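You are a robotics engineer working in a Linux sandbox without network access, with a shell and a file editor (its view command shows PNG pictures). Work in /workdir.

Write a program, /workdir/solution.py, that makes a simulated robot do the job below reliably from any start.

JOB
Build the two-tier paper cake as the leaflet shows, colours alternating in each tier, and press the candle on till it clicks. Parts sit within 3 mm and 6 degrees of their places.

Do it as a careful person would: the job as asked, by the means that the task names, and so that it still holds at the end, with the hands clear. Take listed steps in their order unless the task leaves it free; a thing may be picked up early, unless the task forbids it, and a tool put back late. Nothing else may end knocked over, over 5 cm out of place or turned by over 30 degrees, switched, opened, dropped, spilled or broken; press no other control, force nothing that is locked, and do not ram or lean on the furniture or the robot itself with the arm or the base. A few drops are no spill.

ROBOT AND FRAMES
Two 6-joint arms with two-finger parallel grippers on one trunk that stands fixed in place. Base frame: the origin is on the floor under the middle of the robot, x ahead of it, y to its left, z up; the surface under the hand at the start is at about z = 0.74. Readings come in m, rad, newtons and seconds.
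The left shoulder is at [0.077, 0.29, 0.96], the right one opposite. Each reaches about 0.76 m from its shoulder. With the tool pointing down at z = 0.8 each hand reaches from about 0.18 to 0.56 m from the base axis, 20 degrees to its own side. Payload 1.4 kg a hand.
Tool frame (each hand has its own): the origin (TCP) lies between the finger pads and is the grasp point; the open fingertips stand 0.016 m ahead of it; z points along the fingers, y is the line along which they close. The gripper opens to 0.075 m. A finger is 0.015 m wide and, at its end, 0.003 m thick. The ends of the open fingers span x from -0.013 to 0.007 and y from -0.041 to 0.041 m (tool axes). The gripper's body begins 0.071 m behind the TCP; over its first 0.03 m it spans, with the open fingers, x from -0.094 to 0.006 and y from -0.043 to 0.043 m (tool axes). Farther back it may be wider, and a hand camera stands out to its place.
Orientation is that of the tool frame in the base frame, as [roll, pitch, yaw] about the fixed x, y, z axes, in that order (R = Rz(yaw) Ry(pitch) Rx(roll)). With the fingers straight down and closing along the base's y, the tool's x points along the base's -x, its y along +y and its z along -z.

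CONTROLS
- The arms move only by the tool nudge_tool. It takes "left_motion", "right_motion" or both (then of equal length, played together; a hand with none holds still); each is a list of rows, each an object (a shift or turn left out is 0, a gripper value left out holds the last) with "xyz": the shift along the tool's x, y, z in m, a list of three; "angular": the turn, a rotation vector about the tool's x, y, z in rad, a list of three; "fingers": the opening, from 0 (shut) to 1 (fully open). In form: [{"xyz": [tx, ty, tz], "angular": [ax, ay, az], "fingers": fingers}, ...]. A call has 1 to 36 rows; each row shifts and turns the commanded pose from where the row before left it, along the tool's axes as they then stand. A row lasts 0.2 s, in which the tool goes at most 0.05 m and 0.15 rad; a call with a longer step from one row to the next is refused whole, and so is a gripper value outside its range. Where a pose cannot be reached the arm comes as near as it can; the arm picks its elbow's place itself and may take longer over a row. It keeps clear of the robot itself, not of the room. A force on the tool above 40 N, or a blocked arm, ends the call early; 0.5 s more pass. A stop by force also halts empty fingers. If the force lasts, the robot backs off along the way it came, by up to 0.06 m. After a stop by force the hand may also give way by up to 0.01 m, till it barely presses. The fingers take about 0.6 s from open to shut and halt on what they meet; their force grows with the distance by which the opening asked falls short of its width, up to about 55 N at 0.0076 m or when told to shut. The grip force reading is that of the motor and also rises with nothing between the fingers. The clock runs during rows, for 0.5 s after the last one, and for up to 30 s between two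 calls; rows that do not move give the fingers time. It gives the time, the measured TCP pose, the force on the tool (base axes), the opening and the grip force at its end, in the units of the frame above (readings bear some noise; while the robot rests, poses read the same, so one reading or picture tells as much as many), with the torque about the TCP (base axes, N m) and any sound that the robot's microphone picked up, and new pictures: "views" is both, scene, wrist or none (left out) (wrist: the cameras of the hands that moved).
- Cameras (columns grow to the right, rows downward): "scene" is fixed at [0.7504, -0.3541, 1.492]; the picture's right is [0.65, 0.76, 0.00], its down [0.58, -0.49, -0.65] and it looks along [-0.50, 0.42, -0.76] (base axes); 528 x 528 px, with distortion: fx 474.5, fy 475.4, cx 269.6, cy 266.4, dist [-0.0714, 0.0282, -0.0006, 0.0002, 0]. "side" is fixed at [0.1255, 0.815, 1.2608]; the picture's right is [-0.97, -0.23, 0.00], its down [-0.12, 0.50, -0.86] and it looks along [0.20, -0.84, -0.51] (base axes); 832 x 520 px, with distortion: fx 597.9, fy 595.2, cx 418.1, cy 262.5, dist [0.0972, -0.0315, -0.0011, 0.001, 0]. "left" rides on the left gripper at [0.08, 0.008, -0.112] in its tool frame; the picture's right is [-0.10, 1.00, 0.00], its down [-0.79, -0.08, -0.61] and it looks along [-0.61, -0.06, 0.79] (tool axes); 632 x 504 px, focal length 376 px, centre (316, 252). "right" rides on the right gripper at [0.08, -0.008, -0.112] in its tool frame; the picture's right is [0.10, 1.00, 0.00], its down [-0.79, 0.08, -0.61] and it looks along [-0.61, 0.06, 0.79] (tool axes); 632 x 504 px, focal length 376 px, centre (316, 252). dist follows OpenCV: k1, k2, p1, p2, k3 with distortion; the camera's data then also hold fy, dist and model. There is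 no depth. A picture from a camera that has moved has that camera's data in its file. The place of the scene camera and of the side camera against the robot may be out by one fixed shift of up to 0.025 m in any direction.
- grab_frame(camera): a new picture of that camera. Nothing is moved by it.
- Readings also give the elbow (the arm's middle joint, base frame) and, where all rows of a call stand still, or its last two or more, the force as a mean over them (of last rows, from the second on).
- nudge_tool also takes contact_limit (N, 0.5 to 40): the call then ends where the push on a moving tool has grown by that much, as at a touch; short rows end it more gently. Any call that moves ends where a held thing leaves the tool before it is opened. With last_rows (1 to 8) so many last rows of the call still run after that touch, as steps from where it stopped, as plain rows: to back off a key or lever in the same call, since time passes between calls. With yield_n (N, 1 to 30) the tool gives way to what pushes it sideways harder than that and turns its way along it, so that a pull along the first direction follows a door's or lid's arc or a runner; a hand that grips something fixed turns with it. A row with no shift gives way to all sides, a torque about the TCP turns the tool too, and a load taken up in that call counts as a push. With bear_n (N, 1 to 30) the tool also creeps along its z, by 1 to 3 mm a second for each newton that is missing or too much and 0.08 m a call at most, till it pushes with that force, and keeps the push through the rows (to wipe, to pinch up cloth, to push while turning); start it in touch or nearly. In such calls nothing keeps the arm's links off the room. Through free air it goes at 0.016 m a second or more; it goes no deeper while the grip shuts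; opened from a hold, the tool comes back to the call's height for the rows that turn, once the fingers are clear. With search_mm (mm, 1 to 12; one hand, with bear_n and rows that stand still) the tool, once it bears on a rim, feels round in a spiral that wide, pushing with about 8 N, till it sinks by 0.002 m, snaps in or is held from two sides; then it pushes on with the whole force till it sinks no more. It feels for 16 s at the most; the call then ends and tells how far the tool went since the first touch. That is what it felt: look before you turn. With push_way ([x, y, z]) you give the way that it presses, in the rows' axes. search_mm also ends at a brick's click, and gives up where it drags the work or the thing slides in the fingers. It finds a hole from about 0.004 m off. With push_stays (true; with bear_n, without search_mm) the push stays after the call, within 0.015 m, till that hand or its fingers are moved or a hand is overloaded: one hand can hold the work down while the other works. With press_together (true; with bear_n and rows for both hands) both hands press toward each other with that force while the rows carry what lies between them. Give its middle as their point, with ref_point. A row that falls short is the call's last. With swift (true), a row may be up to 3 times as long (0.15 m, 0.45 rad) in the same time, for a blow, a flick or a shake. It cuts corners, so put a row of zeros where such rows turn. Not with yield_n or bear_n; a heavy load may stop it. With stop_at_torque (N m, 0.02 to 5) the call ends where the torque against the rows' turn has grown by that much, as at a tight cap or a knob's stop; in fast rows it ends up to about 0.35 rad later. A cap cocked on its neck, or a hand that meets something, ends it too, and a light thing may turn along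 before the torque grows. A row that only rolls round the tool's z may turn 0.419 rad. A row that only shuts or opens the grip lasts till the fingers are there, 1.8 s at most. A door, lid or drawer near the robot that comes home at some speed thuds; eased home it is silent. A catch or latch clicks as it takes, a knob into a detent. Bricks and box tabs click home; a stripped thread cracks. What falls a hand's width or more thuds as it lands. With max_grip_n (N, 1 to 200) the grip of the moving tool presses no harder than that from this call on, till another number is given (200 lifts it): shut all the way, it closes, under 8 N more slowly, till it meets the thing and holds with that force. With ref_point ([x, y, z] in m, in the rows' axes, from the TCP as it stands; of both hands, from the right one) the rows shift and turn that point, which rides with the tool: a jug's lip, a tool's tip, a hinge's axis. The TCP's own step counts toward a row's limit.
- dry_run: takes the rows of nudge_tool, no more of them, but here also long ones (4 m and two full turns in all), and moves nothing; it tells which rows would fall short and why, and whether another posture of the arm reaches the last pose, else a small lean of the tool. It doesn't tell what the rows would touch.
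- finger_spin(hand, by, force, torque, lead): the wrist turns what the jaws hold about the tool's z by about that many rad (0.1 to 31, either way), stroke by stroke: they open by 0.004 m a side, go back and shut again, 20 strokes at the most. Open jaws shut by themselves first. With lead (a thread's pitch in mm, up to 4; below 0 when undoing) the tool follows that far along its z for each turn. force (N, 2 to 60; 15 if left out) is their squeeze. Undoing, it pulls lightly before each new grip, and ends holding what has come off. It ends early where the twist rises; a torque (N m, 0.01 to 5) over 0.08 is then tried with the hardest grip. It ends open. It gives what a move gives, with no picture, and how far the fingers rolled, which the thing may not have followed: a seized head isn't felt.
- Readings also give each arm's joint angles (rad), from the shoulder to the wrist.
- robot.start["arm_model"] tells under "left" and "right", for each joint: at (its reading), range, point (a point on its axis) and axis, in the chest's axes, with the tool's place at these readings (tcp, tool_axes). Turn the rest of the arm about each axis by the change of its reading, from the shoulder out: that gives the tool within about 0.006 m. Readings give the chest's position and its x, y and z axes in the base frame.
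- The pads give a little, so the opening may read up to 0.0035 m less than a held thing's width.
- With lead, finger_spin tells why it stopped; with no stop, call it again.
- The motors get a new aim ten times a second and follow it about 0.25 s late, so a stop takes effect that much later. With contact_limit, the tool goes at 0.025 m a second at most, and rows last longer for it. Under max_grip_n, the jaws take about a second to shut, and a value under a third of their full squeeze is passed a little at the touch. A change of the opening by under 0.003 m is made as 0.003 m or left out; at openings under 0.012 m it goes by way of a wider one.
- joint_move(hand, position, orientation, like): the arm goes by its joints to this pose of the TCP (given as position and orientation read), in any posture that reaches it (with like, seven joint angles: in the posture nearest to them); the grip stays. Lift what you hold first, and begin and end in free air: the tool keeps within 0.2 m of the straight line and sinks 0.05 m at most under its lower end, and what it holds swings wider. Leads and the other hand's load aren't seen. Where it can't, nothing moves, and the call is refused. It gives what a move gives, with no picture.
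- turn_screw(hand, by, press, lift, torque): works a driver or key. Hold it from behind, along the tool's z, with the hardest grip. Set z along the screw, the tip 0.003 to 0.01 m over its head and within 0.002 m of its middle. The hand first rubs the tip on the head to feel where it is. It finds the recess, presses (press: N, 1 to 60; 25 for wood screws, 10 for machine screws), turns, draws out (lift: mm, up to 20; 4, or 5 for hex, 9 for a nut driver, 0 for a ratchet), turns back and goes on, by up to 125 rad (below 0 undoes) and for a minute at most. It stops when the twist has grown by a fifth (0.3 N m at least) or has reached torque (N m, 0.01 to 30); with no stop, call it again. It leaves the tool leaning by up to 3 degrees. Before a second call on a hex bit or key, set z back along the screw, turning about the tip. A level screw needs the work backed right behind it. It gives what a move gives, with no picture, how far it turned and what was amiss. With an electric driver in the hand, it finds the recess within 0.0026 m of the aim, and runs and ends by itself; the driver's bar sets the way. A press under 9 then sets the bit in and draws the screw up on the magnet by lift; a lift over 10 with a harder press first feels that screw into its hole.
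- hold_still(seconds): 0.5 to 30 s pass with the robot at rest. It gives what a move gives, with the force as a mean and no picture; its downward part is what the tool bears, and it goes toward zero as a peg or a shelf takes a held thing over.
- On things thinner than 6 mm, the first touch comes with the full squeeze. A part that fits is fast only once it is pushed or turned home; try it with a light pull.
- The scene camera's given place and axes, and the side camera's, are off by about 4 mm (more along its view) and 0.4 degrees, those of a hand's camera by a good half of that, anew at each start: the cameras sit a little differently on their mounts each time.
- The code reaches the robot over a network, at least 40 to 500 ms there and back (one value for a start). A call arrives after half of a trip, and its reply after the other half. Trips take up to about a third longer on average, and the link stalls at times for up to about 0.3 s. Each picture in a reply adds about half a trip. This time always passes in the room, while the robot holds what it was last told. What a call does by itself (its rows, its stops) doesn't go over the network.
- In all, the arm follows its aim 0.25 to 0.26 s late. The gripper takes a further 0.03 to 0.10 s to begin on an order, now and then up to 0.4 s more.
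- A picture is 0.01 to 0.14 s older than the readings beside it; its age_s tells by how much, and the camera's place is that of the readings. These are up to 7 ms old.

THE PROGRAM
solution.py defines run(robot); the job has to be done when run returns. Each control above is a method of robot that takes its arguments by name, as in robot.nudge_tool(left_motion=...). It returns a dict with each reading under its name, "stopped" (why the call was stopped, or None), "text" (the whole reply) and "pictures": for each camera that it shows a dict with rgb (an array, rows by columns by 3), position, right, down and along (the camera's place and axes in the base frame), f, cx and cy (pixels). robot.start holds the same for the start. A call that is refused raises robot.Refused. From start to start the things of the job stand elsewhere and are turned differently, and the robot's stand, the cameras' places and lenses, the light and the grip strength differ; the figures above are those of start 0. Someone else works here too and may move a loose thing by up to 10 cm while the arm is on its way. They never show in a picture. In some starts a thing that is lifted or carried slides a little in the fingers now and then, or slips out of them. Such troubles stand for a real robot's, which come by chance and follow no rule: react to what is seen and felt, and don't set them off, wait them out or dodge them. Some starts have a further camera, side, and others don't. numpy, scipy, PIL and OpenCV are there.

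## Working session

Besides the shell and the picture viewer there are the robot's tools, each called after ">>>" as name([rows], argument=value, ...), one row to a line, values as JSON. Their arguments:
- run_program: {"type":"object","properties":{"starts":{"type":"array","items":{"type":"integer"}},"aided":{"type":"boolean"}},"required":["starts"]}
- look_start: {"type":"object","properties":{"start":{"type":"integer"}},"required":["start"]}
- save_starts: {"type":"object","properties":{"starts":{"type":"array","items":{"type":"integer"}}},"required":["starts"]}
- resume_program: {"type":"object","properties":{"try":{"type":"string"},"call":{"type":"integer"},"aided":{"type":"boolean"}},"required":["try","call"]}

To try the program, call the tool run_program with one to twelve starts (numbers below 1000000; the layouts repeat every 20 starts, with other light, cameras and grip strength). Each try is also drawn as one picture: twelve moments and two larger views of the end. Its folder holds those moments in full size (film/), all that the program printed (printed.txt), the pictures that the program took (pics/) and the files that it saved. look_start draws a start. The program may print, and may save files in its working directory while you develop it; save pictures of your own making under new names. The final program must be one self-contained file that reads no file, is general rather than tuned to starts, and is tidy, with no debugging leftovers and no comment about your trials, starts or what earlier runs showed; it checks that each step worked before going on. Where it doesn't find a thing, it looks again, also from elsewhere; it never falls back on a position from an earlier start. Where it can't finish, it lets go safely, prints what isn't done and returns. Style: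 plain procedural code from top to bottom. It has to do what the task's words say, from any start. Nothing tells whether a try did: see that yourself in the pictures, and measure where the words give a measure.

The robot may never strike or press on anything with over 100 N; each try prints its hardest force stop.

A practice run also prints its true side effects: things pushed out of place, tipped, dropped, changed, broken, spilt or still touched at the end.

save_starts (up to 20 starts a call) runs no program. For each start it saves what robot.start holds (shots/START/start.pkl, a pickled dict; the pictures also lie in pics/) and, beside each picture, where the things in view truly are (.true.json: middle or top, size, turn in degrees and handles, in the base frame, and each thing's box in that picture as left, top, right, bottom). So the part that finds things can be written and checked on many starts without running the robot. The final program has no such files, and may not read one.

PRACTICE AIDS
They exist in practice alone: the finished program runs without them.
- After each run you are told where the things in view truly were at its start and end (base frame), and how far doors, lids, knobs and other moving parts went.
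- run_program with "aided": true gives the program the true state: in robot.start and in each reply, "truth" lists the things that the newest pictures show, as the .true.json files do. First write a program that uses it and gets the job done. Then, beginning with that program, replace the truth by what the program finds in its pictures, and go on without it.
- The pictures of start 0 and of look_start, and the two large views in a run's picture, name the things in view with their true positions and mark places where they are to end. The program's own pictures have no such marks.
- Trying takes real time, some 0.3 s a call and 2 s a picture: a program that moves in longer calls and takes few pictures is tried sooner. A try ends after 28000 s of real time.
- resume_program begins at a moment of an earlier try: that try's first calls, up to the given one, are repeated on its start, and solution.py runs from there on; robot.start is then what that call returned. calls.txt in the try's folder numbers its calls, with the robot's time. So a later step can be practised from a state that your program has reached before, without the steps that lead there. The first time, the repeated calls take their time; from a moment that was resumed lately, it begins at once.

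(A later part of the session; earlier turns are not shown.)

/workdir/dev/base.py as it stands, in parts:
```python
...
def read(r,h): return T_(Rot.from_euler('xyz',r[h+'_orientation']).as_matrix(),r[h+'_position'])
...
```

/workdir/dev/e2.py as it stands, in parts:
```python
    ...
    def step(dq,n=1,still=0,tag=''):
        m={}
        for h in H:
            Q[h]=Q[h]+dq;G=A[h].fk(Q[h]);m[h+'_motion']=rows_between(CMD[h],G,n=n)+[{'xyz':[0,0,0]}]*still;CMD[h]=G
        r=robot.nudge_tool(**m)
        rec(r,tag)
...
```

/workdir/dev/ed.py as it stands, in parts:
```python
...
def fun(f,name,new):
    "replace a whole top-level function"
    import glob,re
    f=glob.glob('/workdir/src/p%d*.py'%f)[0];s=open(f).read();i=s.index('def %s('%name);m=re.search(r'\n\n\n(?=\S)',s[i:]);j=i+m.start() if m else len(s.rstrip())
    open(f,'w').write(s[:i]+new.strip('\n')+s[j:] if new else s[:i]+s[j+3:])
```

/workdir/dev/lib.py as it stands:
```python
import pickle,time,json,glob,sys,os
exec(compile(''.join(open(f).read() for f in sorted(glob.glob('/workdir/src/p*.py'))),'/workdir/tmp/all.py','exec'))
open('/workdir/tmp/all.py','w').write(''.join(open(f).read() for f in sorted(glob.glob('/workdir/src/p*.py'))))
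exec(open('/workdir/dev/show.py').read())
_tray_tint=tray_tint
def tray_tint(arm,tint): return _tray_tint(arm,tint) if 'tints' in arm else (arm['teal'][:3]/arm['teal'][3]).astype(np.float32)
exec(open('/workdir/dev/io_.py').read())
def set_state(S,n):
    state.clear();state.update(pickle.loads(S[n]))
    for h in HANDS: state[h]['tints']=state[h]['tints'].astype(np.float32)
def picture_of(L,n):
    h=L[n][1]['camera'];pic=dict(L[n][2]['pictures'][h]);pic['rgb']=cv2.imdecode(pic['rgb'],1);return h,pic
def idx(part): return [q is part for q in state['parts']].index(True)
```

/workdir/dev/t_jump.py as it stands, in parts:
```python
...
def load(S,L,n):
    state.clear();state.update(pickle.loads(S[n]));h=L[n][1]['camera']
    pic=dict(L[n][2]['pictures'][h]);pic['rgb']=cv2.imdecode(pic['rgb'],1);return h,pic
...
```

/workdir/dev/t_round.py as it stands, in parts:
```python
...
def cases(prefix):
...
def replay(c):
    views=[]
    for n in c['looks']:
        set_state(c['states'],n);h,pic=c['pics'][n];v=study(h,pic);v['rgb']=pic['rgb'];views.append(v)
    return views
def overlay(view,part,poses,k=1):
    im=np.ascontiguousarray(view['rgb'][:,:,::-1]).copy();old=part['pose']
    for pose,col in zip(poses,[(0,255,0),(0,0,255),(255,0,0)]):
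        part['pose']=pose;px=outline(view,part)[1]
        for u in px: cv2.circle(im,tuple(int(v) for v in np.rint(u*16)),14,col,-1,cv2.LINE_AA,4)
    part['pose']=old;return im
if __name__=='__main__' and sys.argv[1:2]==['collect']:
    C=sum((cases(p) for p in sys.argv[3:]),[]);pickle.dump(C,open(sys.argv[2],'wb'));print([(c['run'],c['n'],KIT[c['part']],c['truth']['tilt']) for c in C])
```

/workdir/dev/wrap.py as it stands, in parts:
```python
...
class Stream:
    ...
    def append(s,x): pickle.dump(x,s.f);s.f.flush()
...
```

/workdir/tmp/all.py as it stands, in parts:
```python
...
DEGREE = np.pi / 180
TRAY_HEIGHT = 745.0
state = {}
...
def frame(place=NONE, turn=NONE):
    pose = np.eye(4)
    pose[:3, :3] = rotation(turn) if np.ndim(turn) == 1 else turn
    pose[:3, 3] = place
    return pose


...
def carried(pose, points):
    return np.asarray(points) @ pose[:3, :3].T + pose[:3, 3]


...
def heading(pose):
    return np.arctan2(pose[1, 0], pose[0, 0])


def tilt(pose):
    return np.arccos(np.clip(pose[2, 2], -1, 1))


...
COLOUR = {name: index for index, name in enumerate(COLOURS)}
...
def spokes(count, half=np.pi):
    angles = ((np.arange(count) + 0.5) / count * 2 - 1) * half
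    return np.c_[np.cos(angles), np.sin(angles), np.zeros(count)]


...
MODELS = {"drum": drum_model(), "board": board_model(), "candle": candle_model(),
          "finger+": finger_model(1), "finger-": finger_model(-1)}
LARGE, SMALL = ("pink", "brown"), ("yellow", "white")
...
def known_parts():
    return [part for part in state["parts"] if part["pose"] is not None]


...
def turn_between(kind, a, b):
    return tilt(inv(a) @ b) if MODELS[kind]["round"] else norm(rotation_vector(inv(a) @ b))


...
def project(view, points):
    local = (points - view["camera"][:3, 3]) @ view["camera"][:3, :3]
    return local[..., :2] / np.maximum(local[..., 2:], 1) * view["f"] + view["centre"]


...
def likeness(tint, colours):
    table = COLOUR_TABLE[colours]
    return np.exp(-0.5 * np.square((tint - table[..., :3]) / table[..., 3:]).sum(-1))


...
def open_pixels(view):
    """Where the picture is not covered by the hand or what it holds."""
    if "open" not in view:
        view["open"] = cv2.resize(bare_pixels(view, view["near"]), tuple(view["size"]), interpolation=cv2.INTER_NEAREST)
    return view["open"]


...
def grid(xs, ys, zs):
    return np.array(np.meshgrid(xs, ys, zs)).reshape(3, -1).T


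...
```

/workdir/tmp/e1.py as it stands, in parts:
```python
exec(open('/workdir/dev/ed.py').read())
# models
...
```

View /workdir/tmp/m.png

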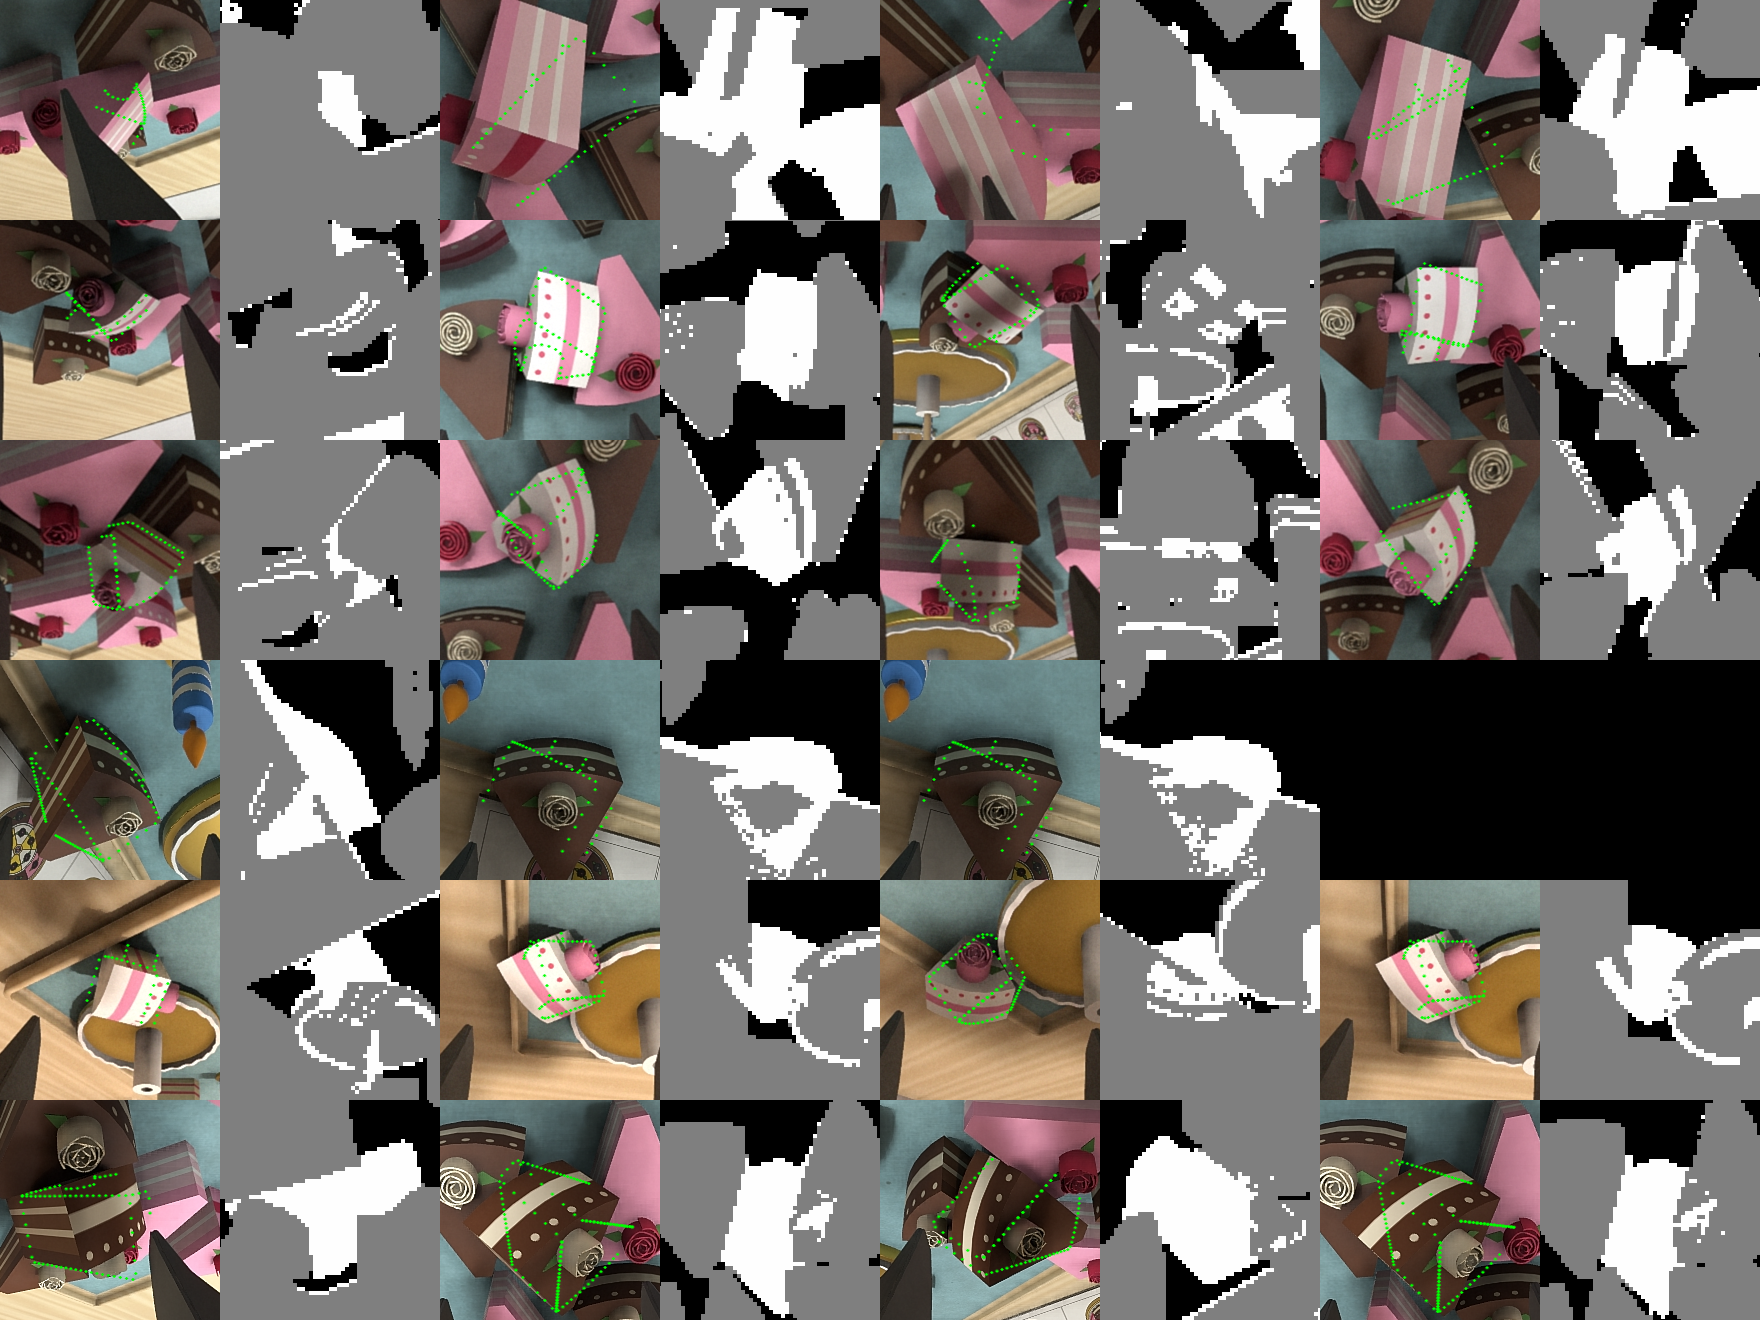

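```bash
cd /workdir && cat > dev/new_att.py <<'EOF'
def sampled(view, image, points, blur):
    """The values of a blurred image at a table of points; zero where the hand hides them."""
    image = cv2.GaussianBlur((image.T * open_pixels(view).T).T.astype(np.float32), (0, 0), blur)
    return cv2.remap(image, project(view, points).astype(np.float32), None, cv2.INTER_LINEAR)


def evidence(view, kind, poses, blur):
    """How well a part, at each of the poses, explains the steps and the colours in a view."""
    model, eyes = MODELS[kind], (inv(poses) @ view["camera"][:, 3])[:, :3]
    planes = model["solids"][0]
    edges = model["edges"][::2]
    faces = model["faces"][model["faces"][:, 3] == COLOUR[kind]]

    def placed(points):
        return points @ poses[:, :3, :3].transpose(0, 2, 1) + poses[:, None, :3, 3]

    def facing(points):
        return (eyes @ planes[:, :3].T > planes[:, 3]) @ (points @ planes[:, :3].T > planes[:, 3] - 1).T

    slopes = np.dstack([cv2.Sobel(view["lab"], cv2.CV_32F, *way) for way in ((1, 0), (0, 1))])
    slopes /= np.sqrt(np.square(slopes).sum(2, keepdims=True) + 15 ** 2)
    grain = np.square(slopes[..., :3] + 1j * slopes[..., 3:]).sum(2)
    steps = sampled(view, np.dstack([grain.real, grain.imag]), placed(edges[:, :3]), blur) @ (1, 1j)
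    along = (project(view, placed(edges[:, :3] + edges[:, 3:6])) - project(view, placed(edges[:, :3]))) @ (1, 1j)
    steps = -(steps / (abs(steps) + C['sat'] / blur) * np.conj(along / abs(along)) ** 2).real
    seen = facing(edges[:, :3])
    e = (steps * seen).sum(1) / (seen.sum(1) + 10)
    teal = sampled(view, likeness(view["tint"], COLOUR["teal"]) > 0.1, placed(0.8 * edges[::2, :3] + 0.2 * model["middle"]), blur).mean(1)
    top = ((sampled(view, np.sqrt(likeness(view["tint"], COLOUR[kind])), placed(faces[:, :3]), blur) - C['t0']) * facing(faces[:, :3])).mean(1)
    x, _, low, high, _, colour = model["posts"][0]
    knob = sampled(view, np.sqrt(likeness(view["tint"], COLOUR[colour])), placed(4 * spokes(4) + (x, 0, (low + high) / 2)), 3).mean(1)
    return e - C['teal'] * teal + C['top'] * top + C['knob'] * knob

C = dict(sat=0.5, teal=1, top=0.3, t0=0.3, knob=0.4)

def knob_spots(views, kind, place):
    x, _, low, high, _, colour = MODELS[kind]["posts"][0]
    knob, span = np.array([x, 0, (low + high) / 2]), np.arange(-90, 91, 4)
    spots = grid(place[0] + span, place[1] + span, TRAY_HEIGHT + np.arange(8, 120, 4))
    scores = np.prod([0.1 + sampled(view, np.sqrt(likeness(view["tint"], COLOUR[colour])), spots.reshape(len(span), -1, 3), 6).ravel()
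                      for view in views], 0)
    for part in known_parts():
        if part["kind"] == kind and not part["doubt"]:
            scores[norm(spots - carried(part["pose"], knob), axis=1) < 18] = 0
    found = []
    for _ in range(4):
        found.append(spots[scores.argmax()]); print('   knob', found[-1], round(scores.max() ** (1 / len(views)), 2))
        scores[norm(spots - found[-1], axis=1) < 16] = 0
    return knob, found


def attitudes(views, kind, place):
    """Poses near a place, turned any way, in which a part explains all views: the best first."""
    model = MODELS[kind]
    knob, spots = knob_spots(views, kind, place)

    def scores(poses, blur):
        poses = poses @ frame(-knob)
        lowest = (poses[:, 2, :3] @ model["edges"][:, :3].T).min(1) + poses[:, 2, 3]
        return np.mean([evidence(view, kind, poses, blur) for view in views], 0) - np.maximum(TRAY_HEIGHT - lowest, 0) / 40

    poses = np.array([frame(spot, turn) for spot in spots for turn in Rotation.random(3000, 0).as_matrix()])
    poses = poses[np.argsort(-scores(poses, 8))[:200]]
    steps = np.vstack([np.zeros(6), np.eye(6), -np.eye(6)]) * np.repeat((1, 0.03), 3)
    for size in np.repeat((4, 2, 1), 5):
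        trials = (poses[:, None] @ [frame(*step.reshape(2, 3)) for step in size * steps]).reshape(-1, 4, 4)
        fits = scores(trials, 1.5 * size)
        best = fits.reshape(len(poses), -1).argmax(1) + len(steps) * np.arange(len(poses))
        poses = trials[best]
    found = [];F=[]
    for i in np.argsort(-fits[best]):
        pose=poses[i]@ frame(-knob)
        if all(turn_between(kind, pose, other) > 0.2 or norm((pose-other)[:3,3])>6 for other in found):
            found.append(pose);F.append(fits[best][i])
    print('   fits',np.array(F[:6]))
    return found[:6]
EOF
cat > dev/t_r1.py <<'EOF'
exec(open('/workdir/dev/t_round.py').read())
exec(open('/workdir/dev/new_att.py').read())
rows=[]
for c in pickle.load(open('/workdir/tmp/cases.pkl','rb')):
    views=replay(c);part=state['parts'][c['part']];t=time.time()
    A=attitudes(views,part['kind'],c['place']);place=carried(A[0],MODELS[part['kind']]['middle'])
    print(c['run'],part['kind'],'truth',c['truth']['centre'],c['truth']['tilt'],'place',place,'tilts',[int(tilt(a)/DEGREE) for a in A[:10]],'%.0f s'%(time.time()-t))
    row=[]
    for v in views:
        im=overlay(v,part,A[:1]);place=np.array(c['truth']['centre'])*1e3
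        u=np.clip(project(v,place).astype(int),120,v['size']-120);crop=lambda a:a[u[1]-120:u[1]+120,u[0]-120:u[0]+120]
        row+=[crop(im)]
    while len(row)<4: row.append(row[0]*0)
    rows.append(np.hstack(row))
if len(rows)%2: rows.append(rows[0]*0)
cv2.imwrite('/workdir/tmp/m.png',np.vstack([np.hstack(rows[i:i+2]) for i in range(0,len(rows),2)]))
EOF
OMP_NUM_THREADS=1 python3 dev/t_r1.py
```

```text
   knob [476. 262. 785.] 0.4
   knob [468. 262. 801.] 0.32
   knob [488. 266. 769.] 0.29
   knob [460. 274. 809.] 0.24
   fits [0.32 0.3  0.3  0.29 0.29 0.28]
039_start330 pink truth [0.4, 0.262, 0.803] 90 place [446.8  273.33 805.8 ] tilts [91, 92, 98, 91, 97, 123] 9 s
   knob [272. 246. 801.] 0.75
   knob [320. 298. 753.] 0.74
   knob [264. 302. 777.] 0.65
   knob [288. 298. 793.] 0.63
   fits [0.56 0.55 0.54 0.54 0.53 0.53]
039_start331 white truth [0.287, 0.265, 0.785] 70 place [280.63 265.56 788.54] tilts [58, 59, 85, 49, 45, 58] 8 s
   knob [336. 298. 817.] 0.94
   knob [428. 342. 765.] 0.69
   knob [380. 342. 781.] 0.69
   knob [412. 342. 769.] 0.68
   fits [0.82 0.75 0.71 0.7  0.7  0.7 ]
039_start332 white truth [0.346, 0.306, 0.798] 37 place [331.94 308.49 793.26] tilts [36, 31, 47, 38, 27, 38] 8 s
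   knob [652. -42. 753.] 0.94
   knob [536. -30. 789.] 0.94
   knob [536. -54. 829.] 0.93
   knob [616. -62. 753.] 0.92
   fits [0.84 0.74 0.7  0.64 0.63 0.62]
039_start332 brown truth [0.571, -0.027, 0.782] 18 place [563.39 -25.15 774.52] tilts [15, 20, 20, 81, 85, 56] 8 s
   knob [ 576. -246.  769.] 0.78
   knob [ 592. -254.  753.] 0.58
   knob [ 592. -270.  785.] 0.48
   knob [ 572. -250.  785.] 0.47
   fits [0.59 0.58 0.58 0.57 0.56 0.56]
039_start333 white truth [0.587, -0.26, 0.765] 90 place [ 590.6  -268.78  767.95] tilts [97, 103, 86, 87, 89, 103] 8 s
   knob [516. 326. 817.] 0.9
   knob [540. 342. 845.] 0.82
   knob [628. 362. 805.] 0.8
   knob [564. 410. 837.] 0.78
   fits [0.79 0.61 0.57 0.52 0.5  0.49]
039_start333 brown truth [0.555, 0.316, 0.794] 44 place [534.3  308.67 789.75] tilts [44, 38, 36, 48, 30, 63] 8 s
```

View /workdir/tmp/m.png

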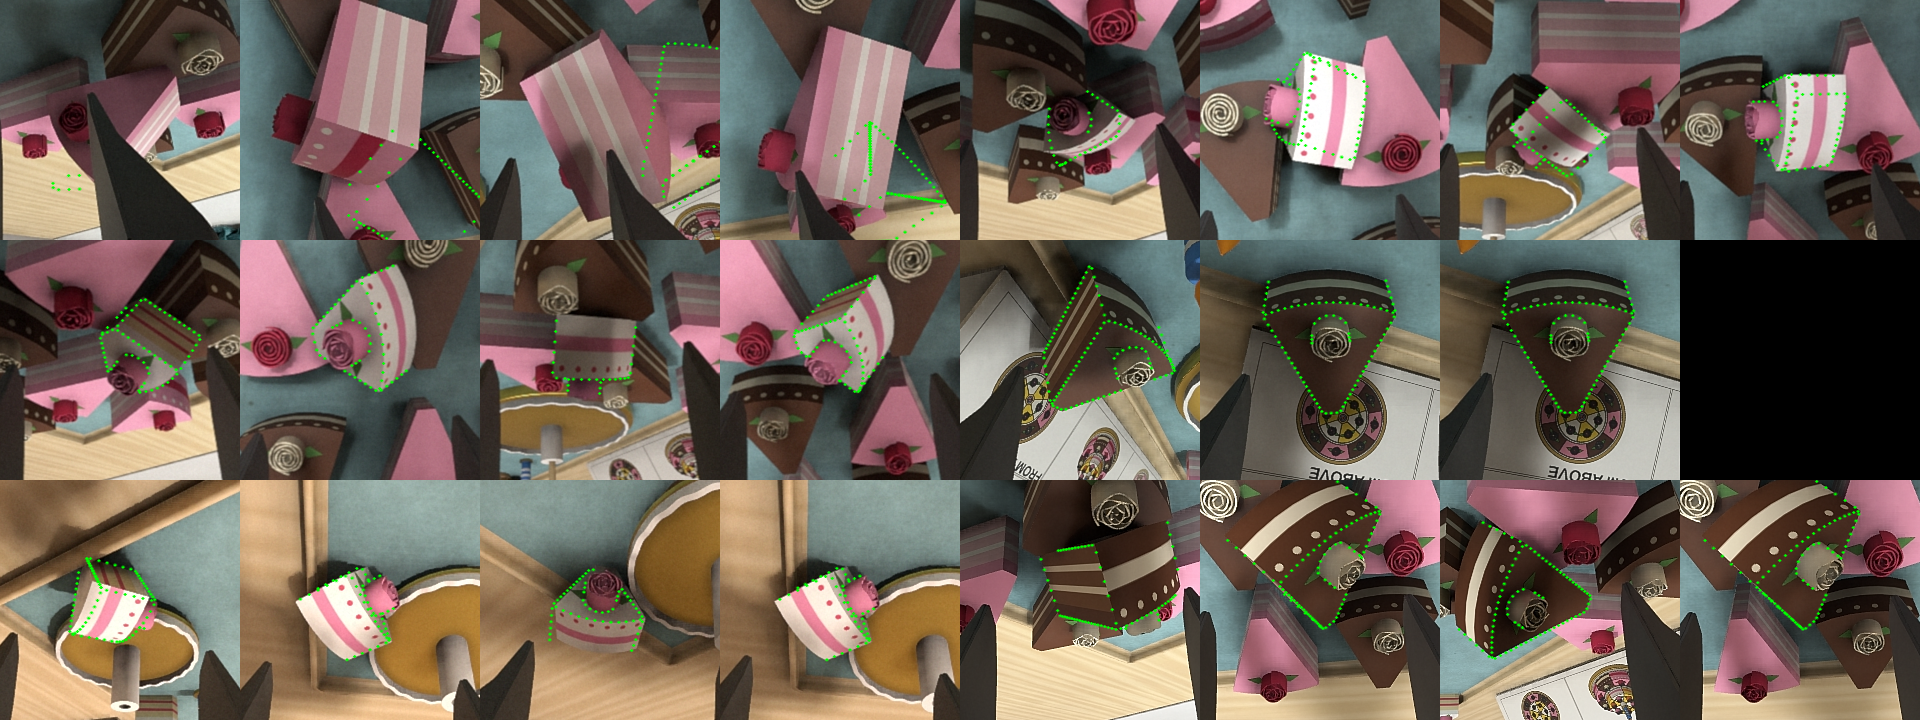

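```bash
cd /workdir && python3 - <<'EOF'
s=open('dev/new_att.py').read()
a=s.index("    poses = np.array([frame(spot, turn) for spot")
b=s.index("    found = [];F=[]")
s=s[:a]+'''    random = np.random.default_rng(0)
    poses = np.array([frame(spot, turn) for spot in spots for turn in Rotation.random(3000, 0).as_matrix()])
    for size, keep in zip(np.geomspace(4, 0.5, 16), np.geomspace(300, 20, 16).astype(int)):
        fits = scores(poses, 1 + 1.5 * size)
        poses = poses[np.argsort(-fits)[:keep]]
        last = poses, np.sort(-fits)[:keep]
        moves = size * random.normal(size=(3000 // keep * keep, 6)) * np.repeat((0.6, 0.04), 3)
        steps = np.tile(np.eye(4), (len(moves), 1, 1))
        steps[:, :3, :3], steps[:, :3, 3] = Rotation.from_rotvec(moves[:, 3:]).as_matrix(), moves[:, :3]
        poses = np.vstack([poses, poses.repeat(3000 // keep, 0) @ steps])
    poses, fits = last[0], -last[1]; best = np.arange(len(poses))
'''+s[b:]
s=s.replace("; print('   knob', found[-1], round(scores.max() ** (1 / len(views)), 2))","")
open('dev/new_att.py','w').write(s)
s=open('dev/t_r1.py').read()
s=s.replace("part['kind'],c['place'])","part['kind'],np.array(c['truth']['centre'])*1e3+(20,-20,0))")
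open('dev/t_r1.py','w').write(s)
EOF
OMP_NUM_THREADS=1 python3 dev/t_r1.py
```

```text
   fits [0.43]
039_start330 pink truth [0.4, 0.262, 0.803] 90 place [360.77 337.73 765.99] tilts [1] 9 s
   fits [0.56]
039_start331 white truth [0.287, 0.265, 0.785] 70 place [284.23 263.65 788.92] tilts [56] 8 s
   fits [0.84]
039_start332 white truth [0.346, 0.306, 0.798] 37 place [331.87 308.56 792.89] tilts [37] 8 s
   fits [0.86]
039_start332 brown truth [0.571, -0.027, 0.782] 18 place [563.72 -25.09 775.12] tilts [16] 7 s
   fits [0.62]
039_start333 white truth [0.587, -0.26, 0.765] 90 place [ 587.48 -264.85  768.75] tilts [104] 8 s
   fits [0.81]
039_start333 brown truth [0.555, 0.316, 0.794] 44 place [534.23 309.03 790.19] tilts [42] 10 s
```

View /workdir/tmp/m.png

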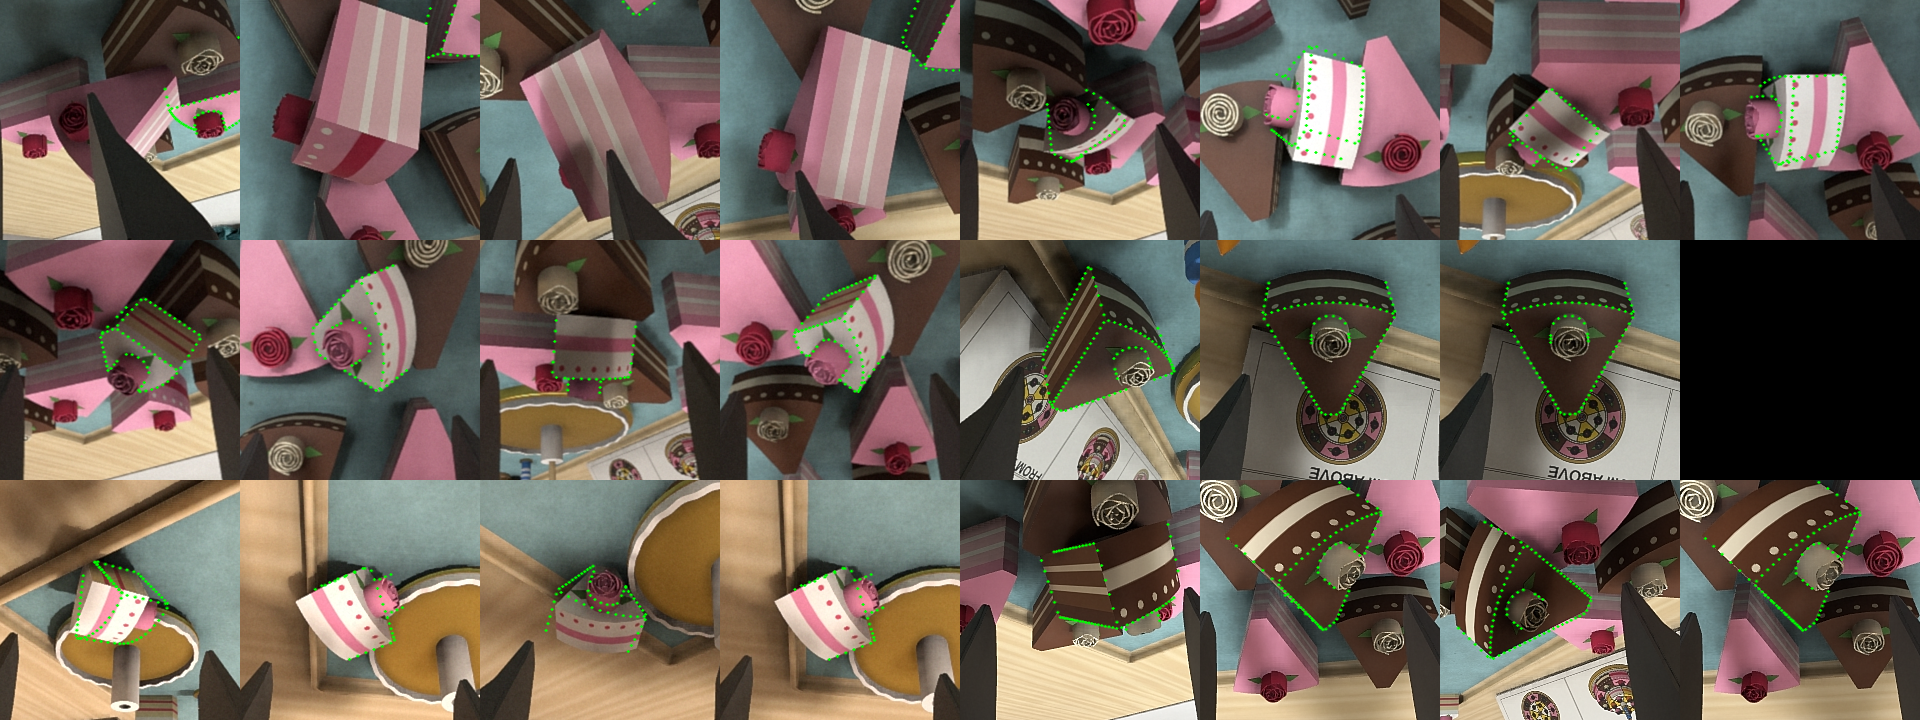

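```bash
cd /workdir && cat > dev/t_r2.py <<'EOF'
exec(open('/workdir/dev/t_round.py').read())
exec(open('/workdir/dev/new_att.py').read())
def true_pose(views,kind,T):
    model=MODELS[kind];mid=np.array([48.5 if kind in LARGE else 32,0,(model['height']+13.7)/2]);random=np.random.default_rng(0)
    c=np.array(T['centre'])*1e3
    R=Rotation.random(200000,0).as_matrix()
    d=abs(np.degrees(np.arccos(R[:,2,2]))-T['tilt'])
    R=R[d<2][:3000];poses=np.array([frame(c,r) for r in R])
    def sc(p,blur):
        return np.mean([evidence(v,kind,p@frame(-mid),blur) for v in views],0)-np.maximum(abs(np.degrees(np.arccos(p[:,2,2].clip(-1,1)))-T['tilt'])-2,0)/30-np.maximum(norm(p[:,:3,3]-c,axis=1)-10,0)/30
    poses=poses[np.argsort(-sc(poses,10))[:150]]
    steps=np.vstack([np.zeros(6),np.eye(6),-np.eye(6)])*np.repeat((1,0.03),3)
    for size in np.repeat((4,2,1,.5),6):
        trials=(poses[:,None]@[frame(*s.reshape(2,3)) for s in size*steps]).reshape(-1,4,4);fits=sc(trials,1+1.5*size)
        best=fits.reshape(len(poses),-1).argmax(1)+len(steps)*np.arange(len(poses));poses=trials[best]
    return poses[fits[best].argmax()]@frame(-mid),fits[best].max()
if __name__=='__main__' and len(sys.argv)>1:
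  rows=[];CS=pickle.load(open(sys.argv[1],'rb'))
  for c in CS:
    views=replay(c);part=state['parts'][c['part']]
    A,f=true_pose(views,part['kind'],c['truth']);c['pose']=A
    print(c['run'],part['kind'],c['truth']['tilt'],'yaw',c['truth']['yaw'],'found',int(tilt(A)/DEGREE),int(heading(A)/DEGREE),'%.2f'%f,[round(evidence(v,part['kind'],A[None],1.75)[0],2) for v in views])
    row=[]
    for v in views:
        im=overlay(v,part,[A]);place=np.array(c['truth']['centre'])*1e3
        u=np.clip(project(v,place).astype(int),120,v['size']-120);crop=lambda a:a[u[1]-120:u[1]+120,u[0]-120:u[0]+120]
        row+=[crop(im)]
    while len(row)<4: row.append(row[0]*0)
    rows.append(np.hstack(row))
  if len(rows)%2: rows.append(rows[0]*0)
  cv2.imwrite('/workdir/tmp/m.png',np.vstack([np.hstack(rows[i:i+2]) for i in range(0,len(rows),2)]))
  pickle.dump(CS,open(sys.argv[1],'wb'))
EOF
OMP_NUM_THREADS=1 python3 dev/t_r2.py tmp/cases.pkl
```

```text
039_start330 pink 90 yaw -29.0 found 89 -29 0.48 [np.float64(0.18), np.float64(0.9), np.float64(0.44), np.float64(0.41)]
039_start331 white 70 yaw 92.0 found 68 96 0.57 [np.float64(0.58), np.float64(0.59), np.float64(0.44), np.float64(0.67)]
039_start332 white 37 yaw 88.0 found 36 91 0.75 [np.float64(0.74), np.float64(0.84), np.float64(0.69), np.float64(0.88)]
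039_start332 brown 18 yaw -160.0 found 17 -158 0.87 [np.float64(0.92), np.float64(0.86), np.float64(0.84)]
039_start333 white 90 yaw 67.0 found 90 54 0.67 [np.float64(0.43), np.float64(0.74), np.float64(0.75), np.float64(0.75)]
039_start333 brown 44 yaw 176.0 found 43 177 0.52 [np.float64(0.68), np.float64(0.94), np.float64(0.64), np.float64(0.93)]
```

View /workdir/tmp/m.png

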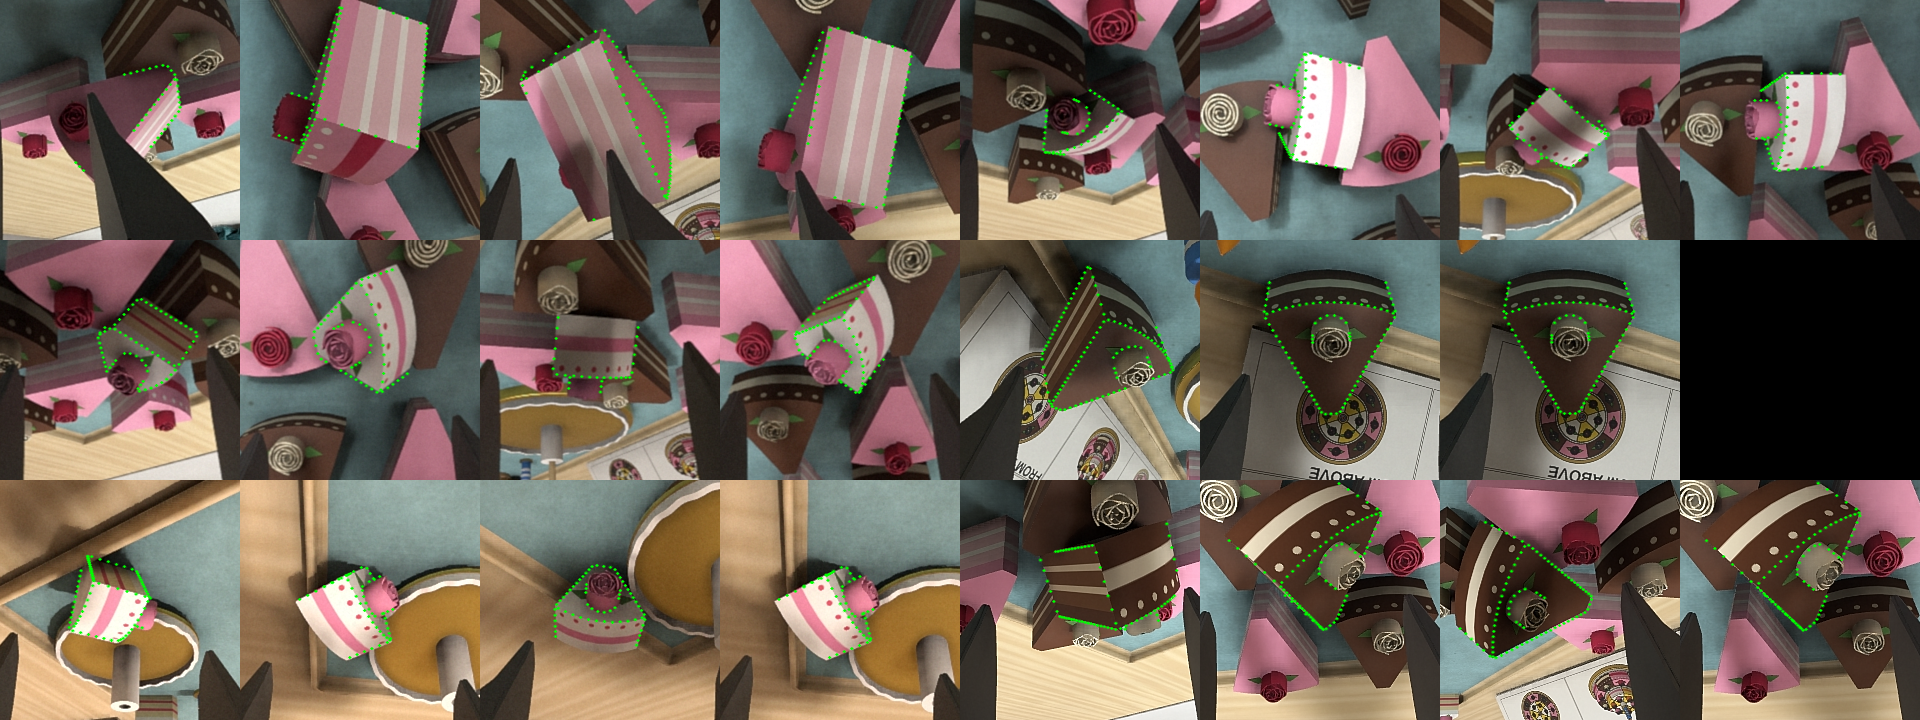

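```bash
cd /workdir && cp -r src tmp/src_v10a && cat > dev/edit1.py <<'EOF'
exec(open('/workdir/dev/ed.py').read())
import re
def cut(n,name):
    fun(n,name,'')
print(open('/workdir/dev/ed.py').read())
EOF
python3 dev/edit1.py; diff tmp/src_v9/p4_vision.py src/p4_vision.py | grep '^<' | head -90
```

```text
def sub(f,a,b,n=1):
    import glob
    f=glob.glob('/workdir/src/p%d*.py'%f)[0] if isinstance(f,int) else f
    s=open(f).read();assert s.count(a)>=1,(f,a);open(f,'w').write(s.replace(a,b) if n==0 else s.replace(a,b,n))
def fun(f,name,new):
    "replace a whole top-level function"
    import glob,re
    f=glob.glob('/workdir/src/p%d*.py'%f)[0];s=open(f).read();i=s.index('def %s('%name);m=re.search(r'\n\n\n(?=\S)',s[i:]);j=i+m.start() if m else len(s.rstrip())
    open(f,'w').write(s[:i]+new.strip('\n')+s[j:] if new else s[:i]+s[j+3:])

<     return carried(view["camera"], 400 * np.dstack([(pixels - view["centre"]) / view["f"], np.ones(pixels.shape[:2])]))
<         points = far_points(view, 4)
<         mask = np.zeros(points.shape[:2], np.float32)
<         mask.flat[in_sight(view, points.reshape(-1, 3), view["near"])] = 1
<         view["open"] = cv2.resize(mask, tuple(view["size"]), interpolation=cv2.INTER_NEAREST)
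< def guesses(view, kind, pose, fallen):
<     """Poses that look alike from the camera, each with how it may rise and tip, and a handicap."""
<     model, found = MODELS[kind], []
<     pivot, grip = frame(model["middle"] + (4, 0, 0)), frame(model["middle"] * (1, 1, 2))
<     for turn in (0, -2.1, 2.1) if kind in SMALL else (0,):
<         level = pose @ pivot @ frame(NONE, turn * UP) @ inv(pivot)
<         ray = (view["camera"] - level @ grip)[:3, 3]
<         found.append((level, (6, 0.08) if "stub" in model else (), 0))
<         found += [(shifted(level, rise * ray / ray[2]) @ grip @ frame(NONE, tip) @ inv(grip), (8, 0.1), 0.06)
<                   for rise in fallen * [8, 30, 55, 80] for tip in np.vstack([NONE, 0.25 * spokes(4)])]
<     faces, solids = model["faces"][model["faces"][:, 3] > 0, :3], view["near"] + view["far"]
<     return [guess for guess in found if len(in_sight(view, carried(guess[0], faces), solids)) > 0.7 * len(faces)]
<     """Give what shows of this kind, and is not yet explained, to the parts that are in doubt."""
<         place, fallen = carried(move, pivot), any(part["fell"] for part in family)
<         if score < (0.25 if fallen else 0.4) or explained or not doubted:
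<             continue
<         part = min(doubted, key=lambda other: 150 if other["pose"] is None else norm(middle_of(other) - place))
<         saved = snapshot()
<         best = (0.6, saved, None, 0)
<         for pose, freedom, handicap in guesses(view, kind, move @ rest, fallen):
<             restore(saved)
<             put(part, pose)
<             loosen_level([part], 3, 0.1, *freedom)
<             aim(view)
<             fit_outlines(view, [part])
<             if part["shown"] >= 30 and part["match"] - handicap > best[0]:
<                 best = (part["match"] - handicap, snapshot(), part["match"], handicap)
<         restore(best[1])
<         part.update(match=best[2], doubt=best[2] is None, fell=part["fell"] or best[3] > 0)
<         aim(view)
<         if not fixed(part) and sum(member["shown"] for member in group if member["match"] is not None) >= 30:
```

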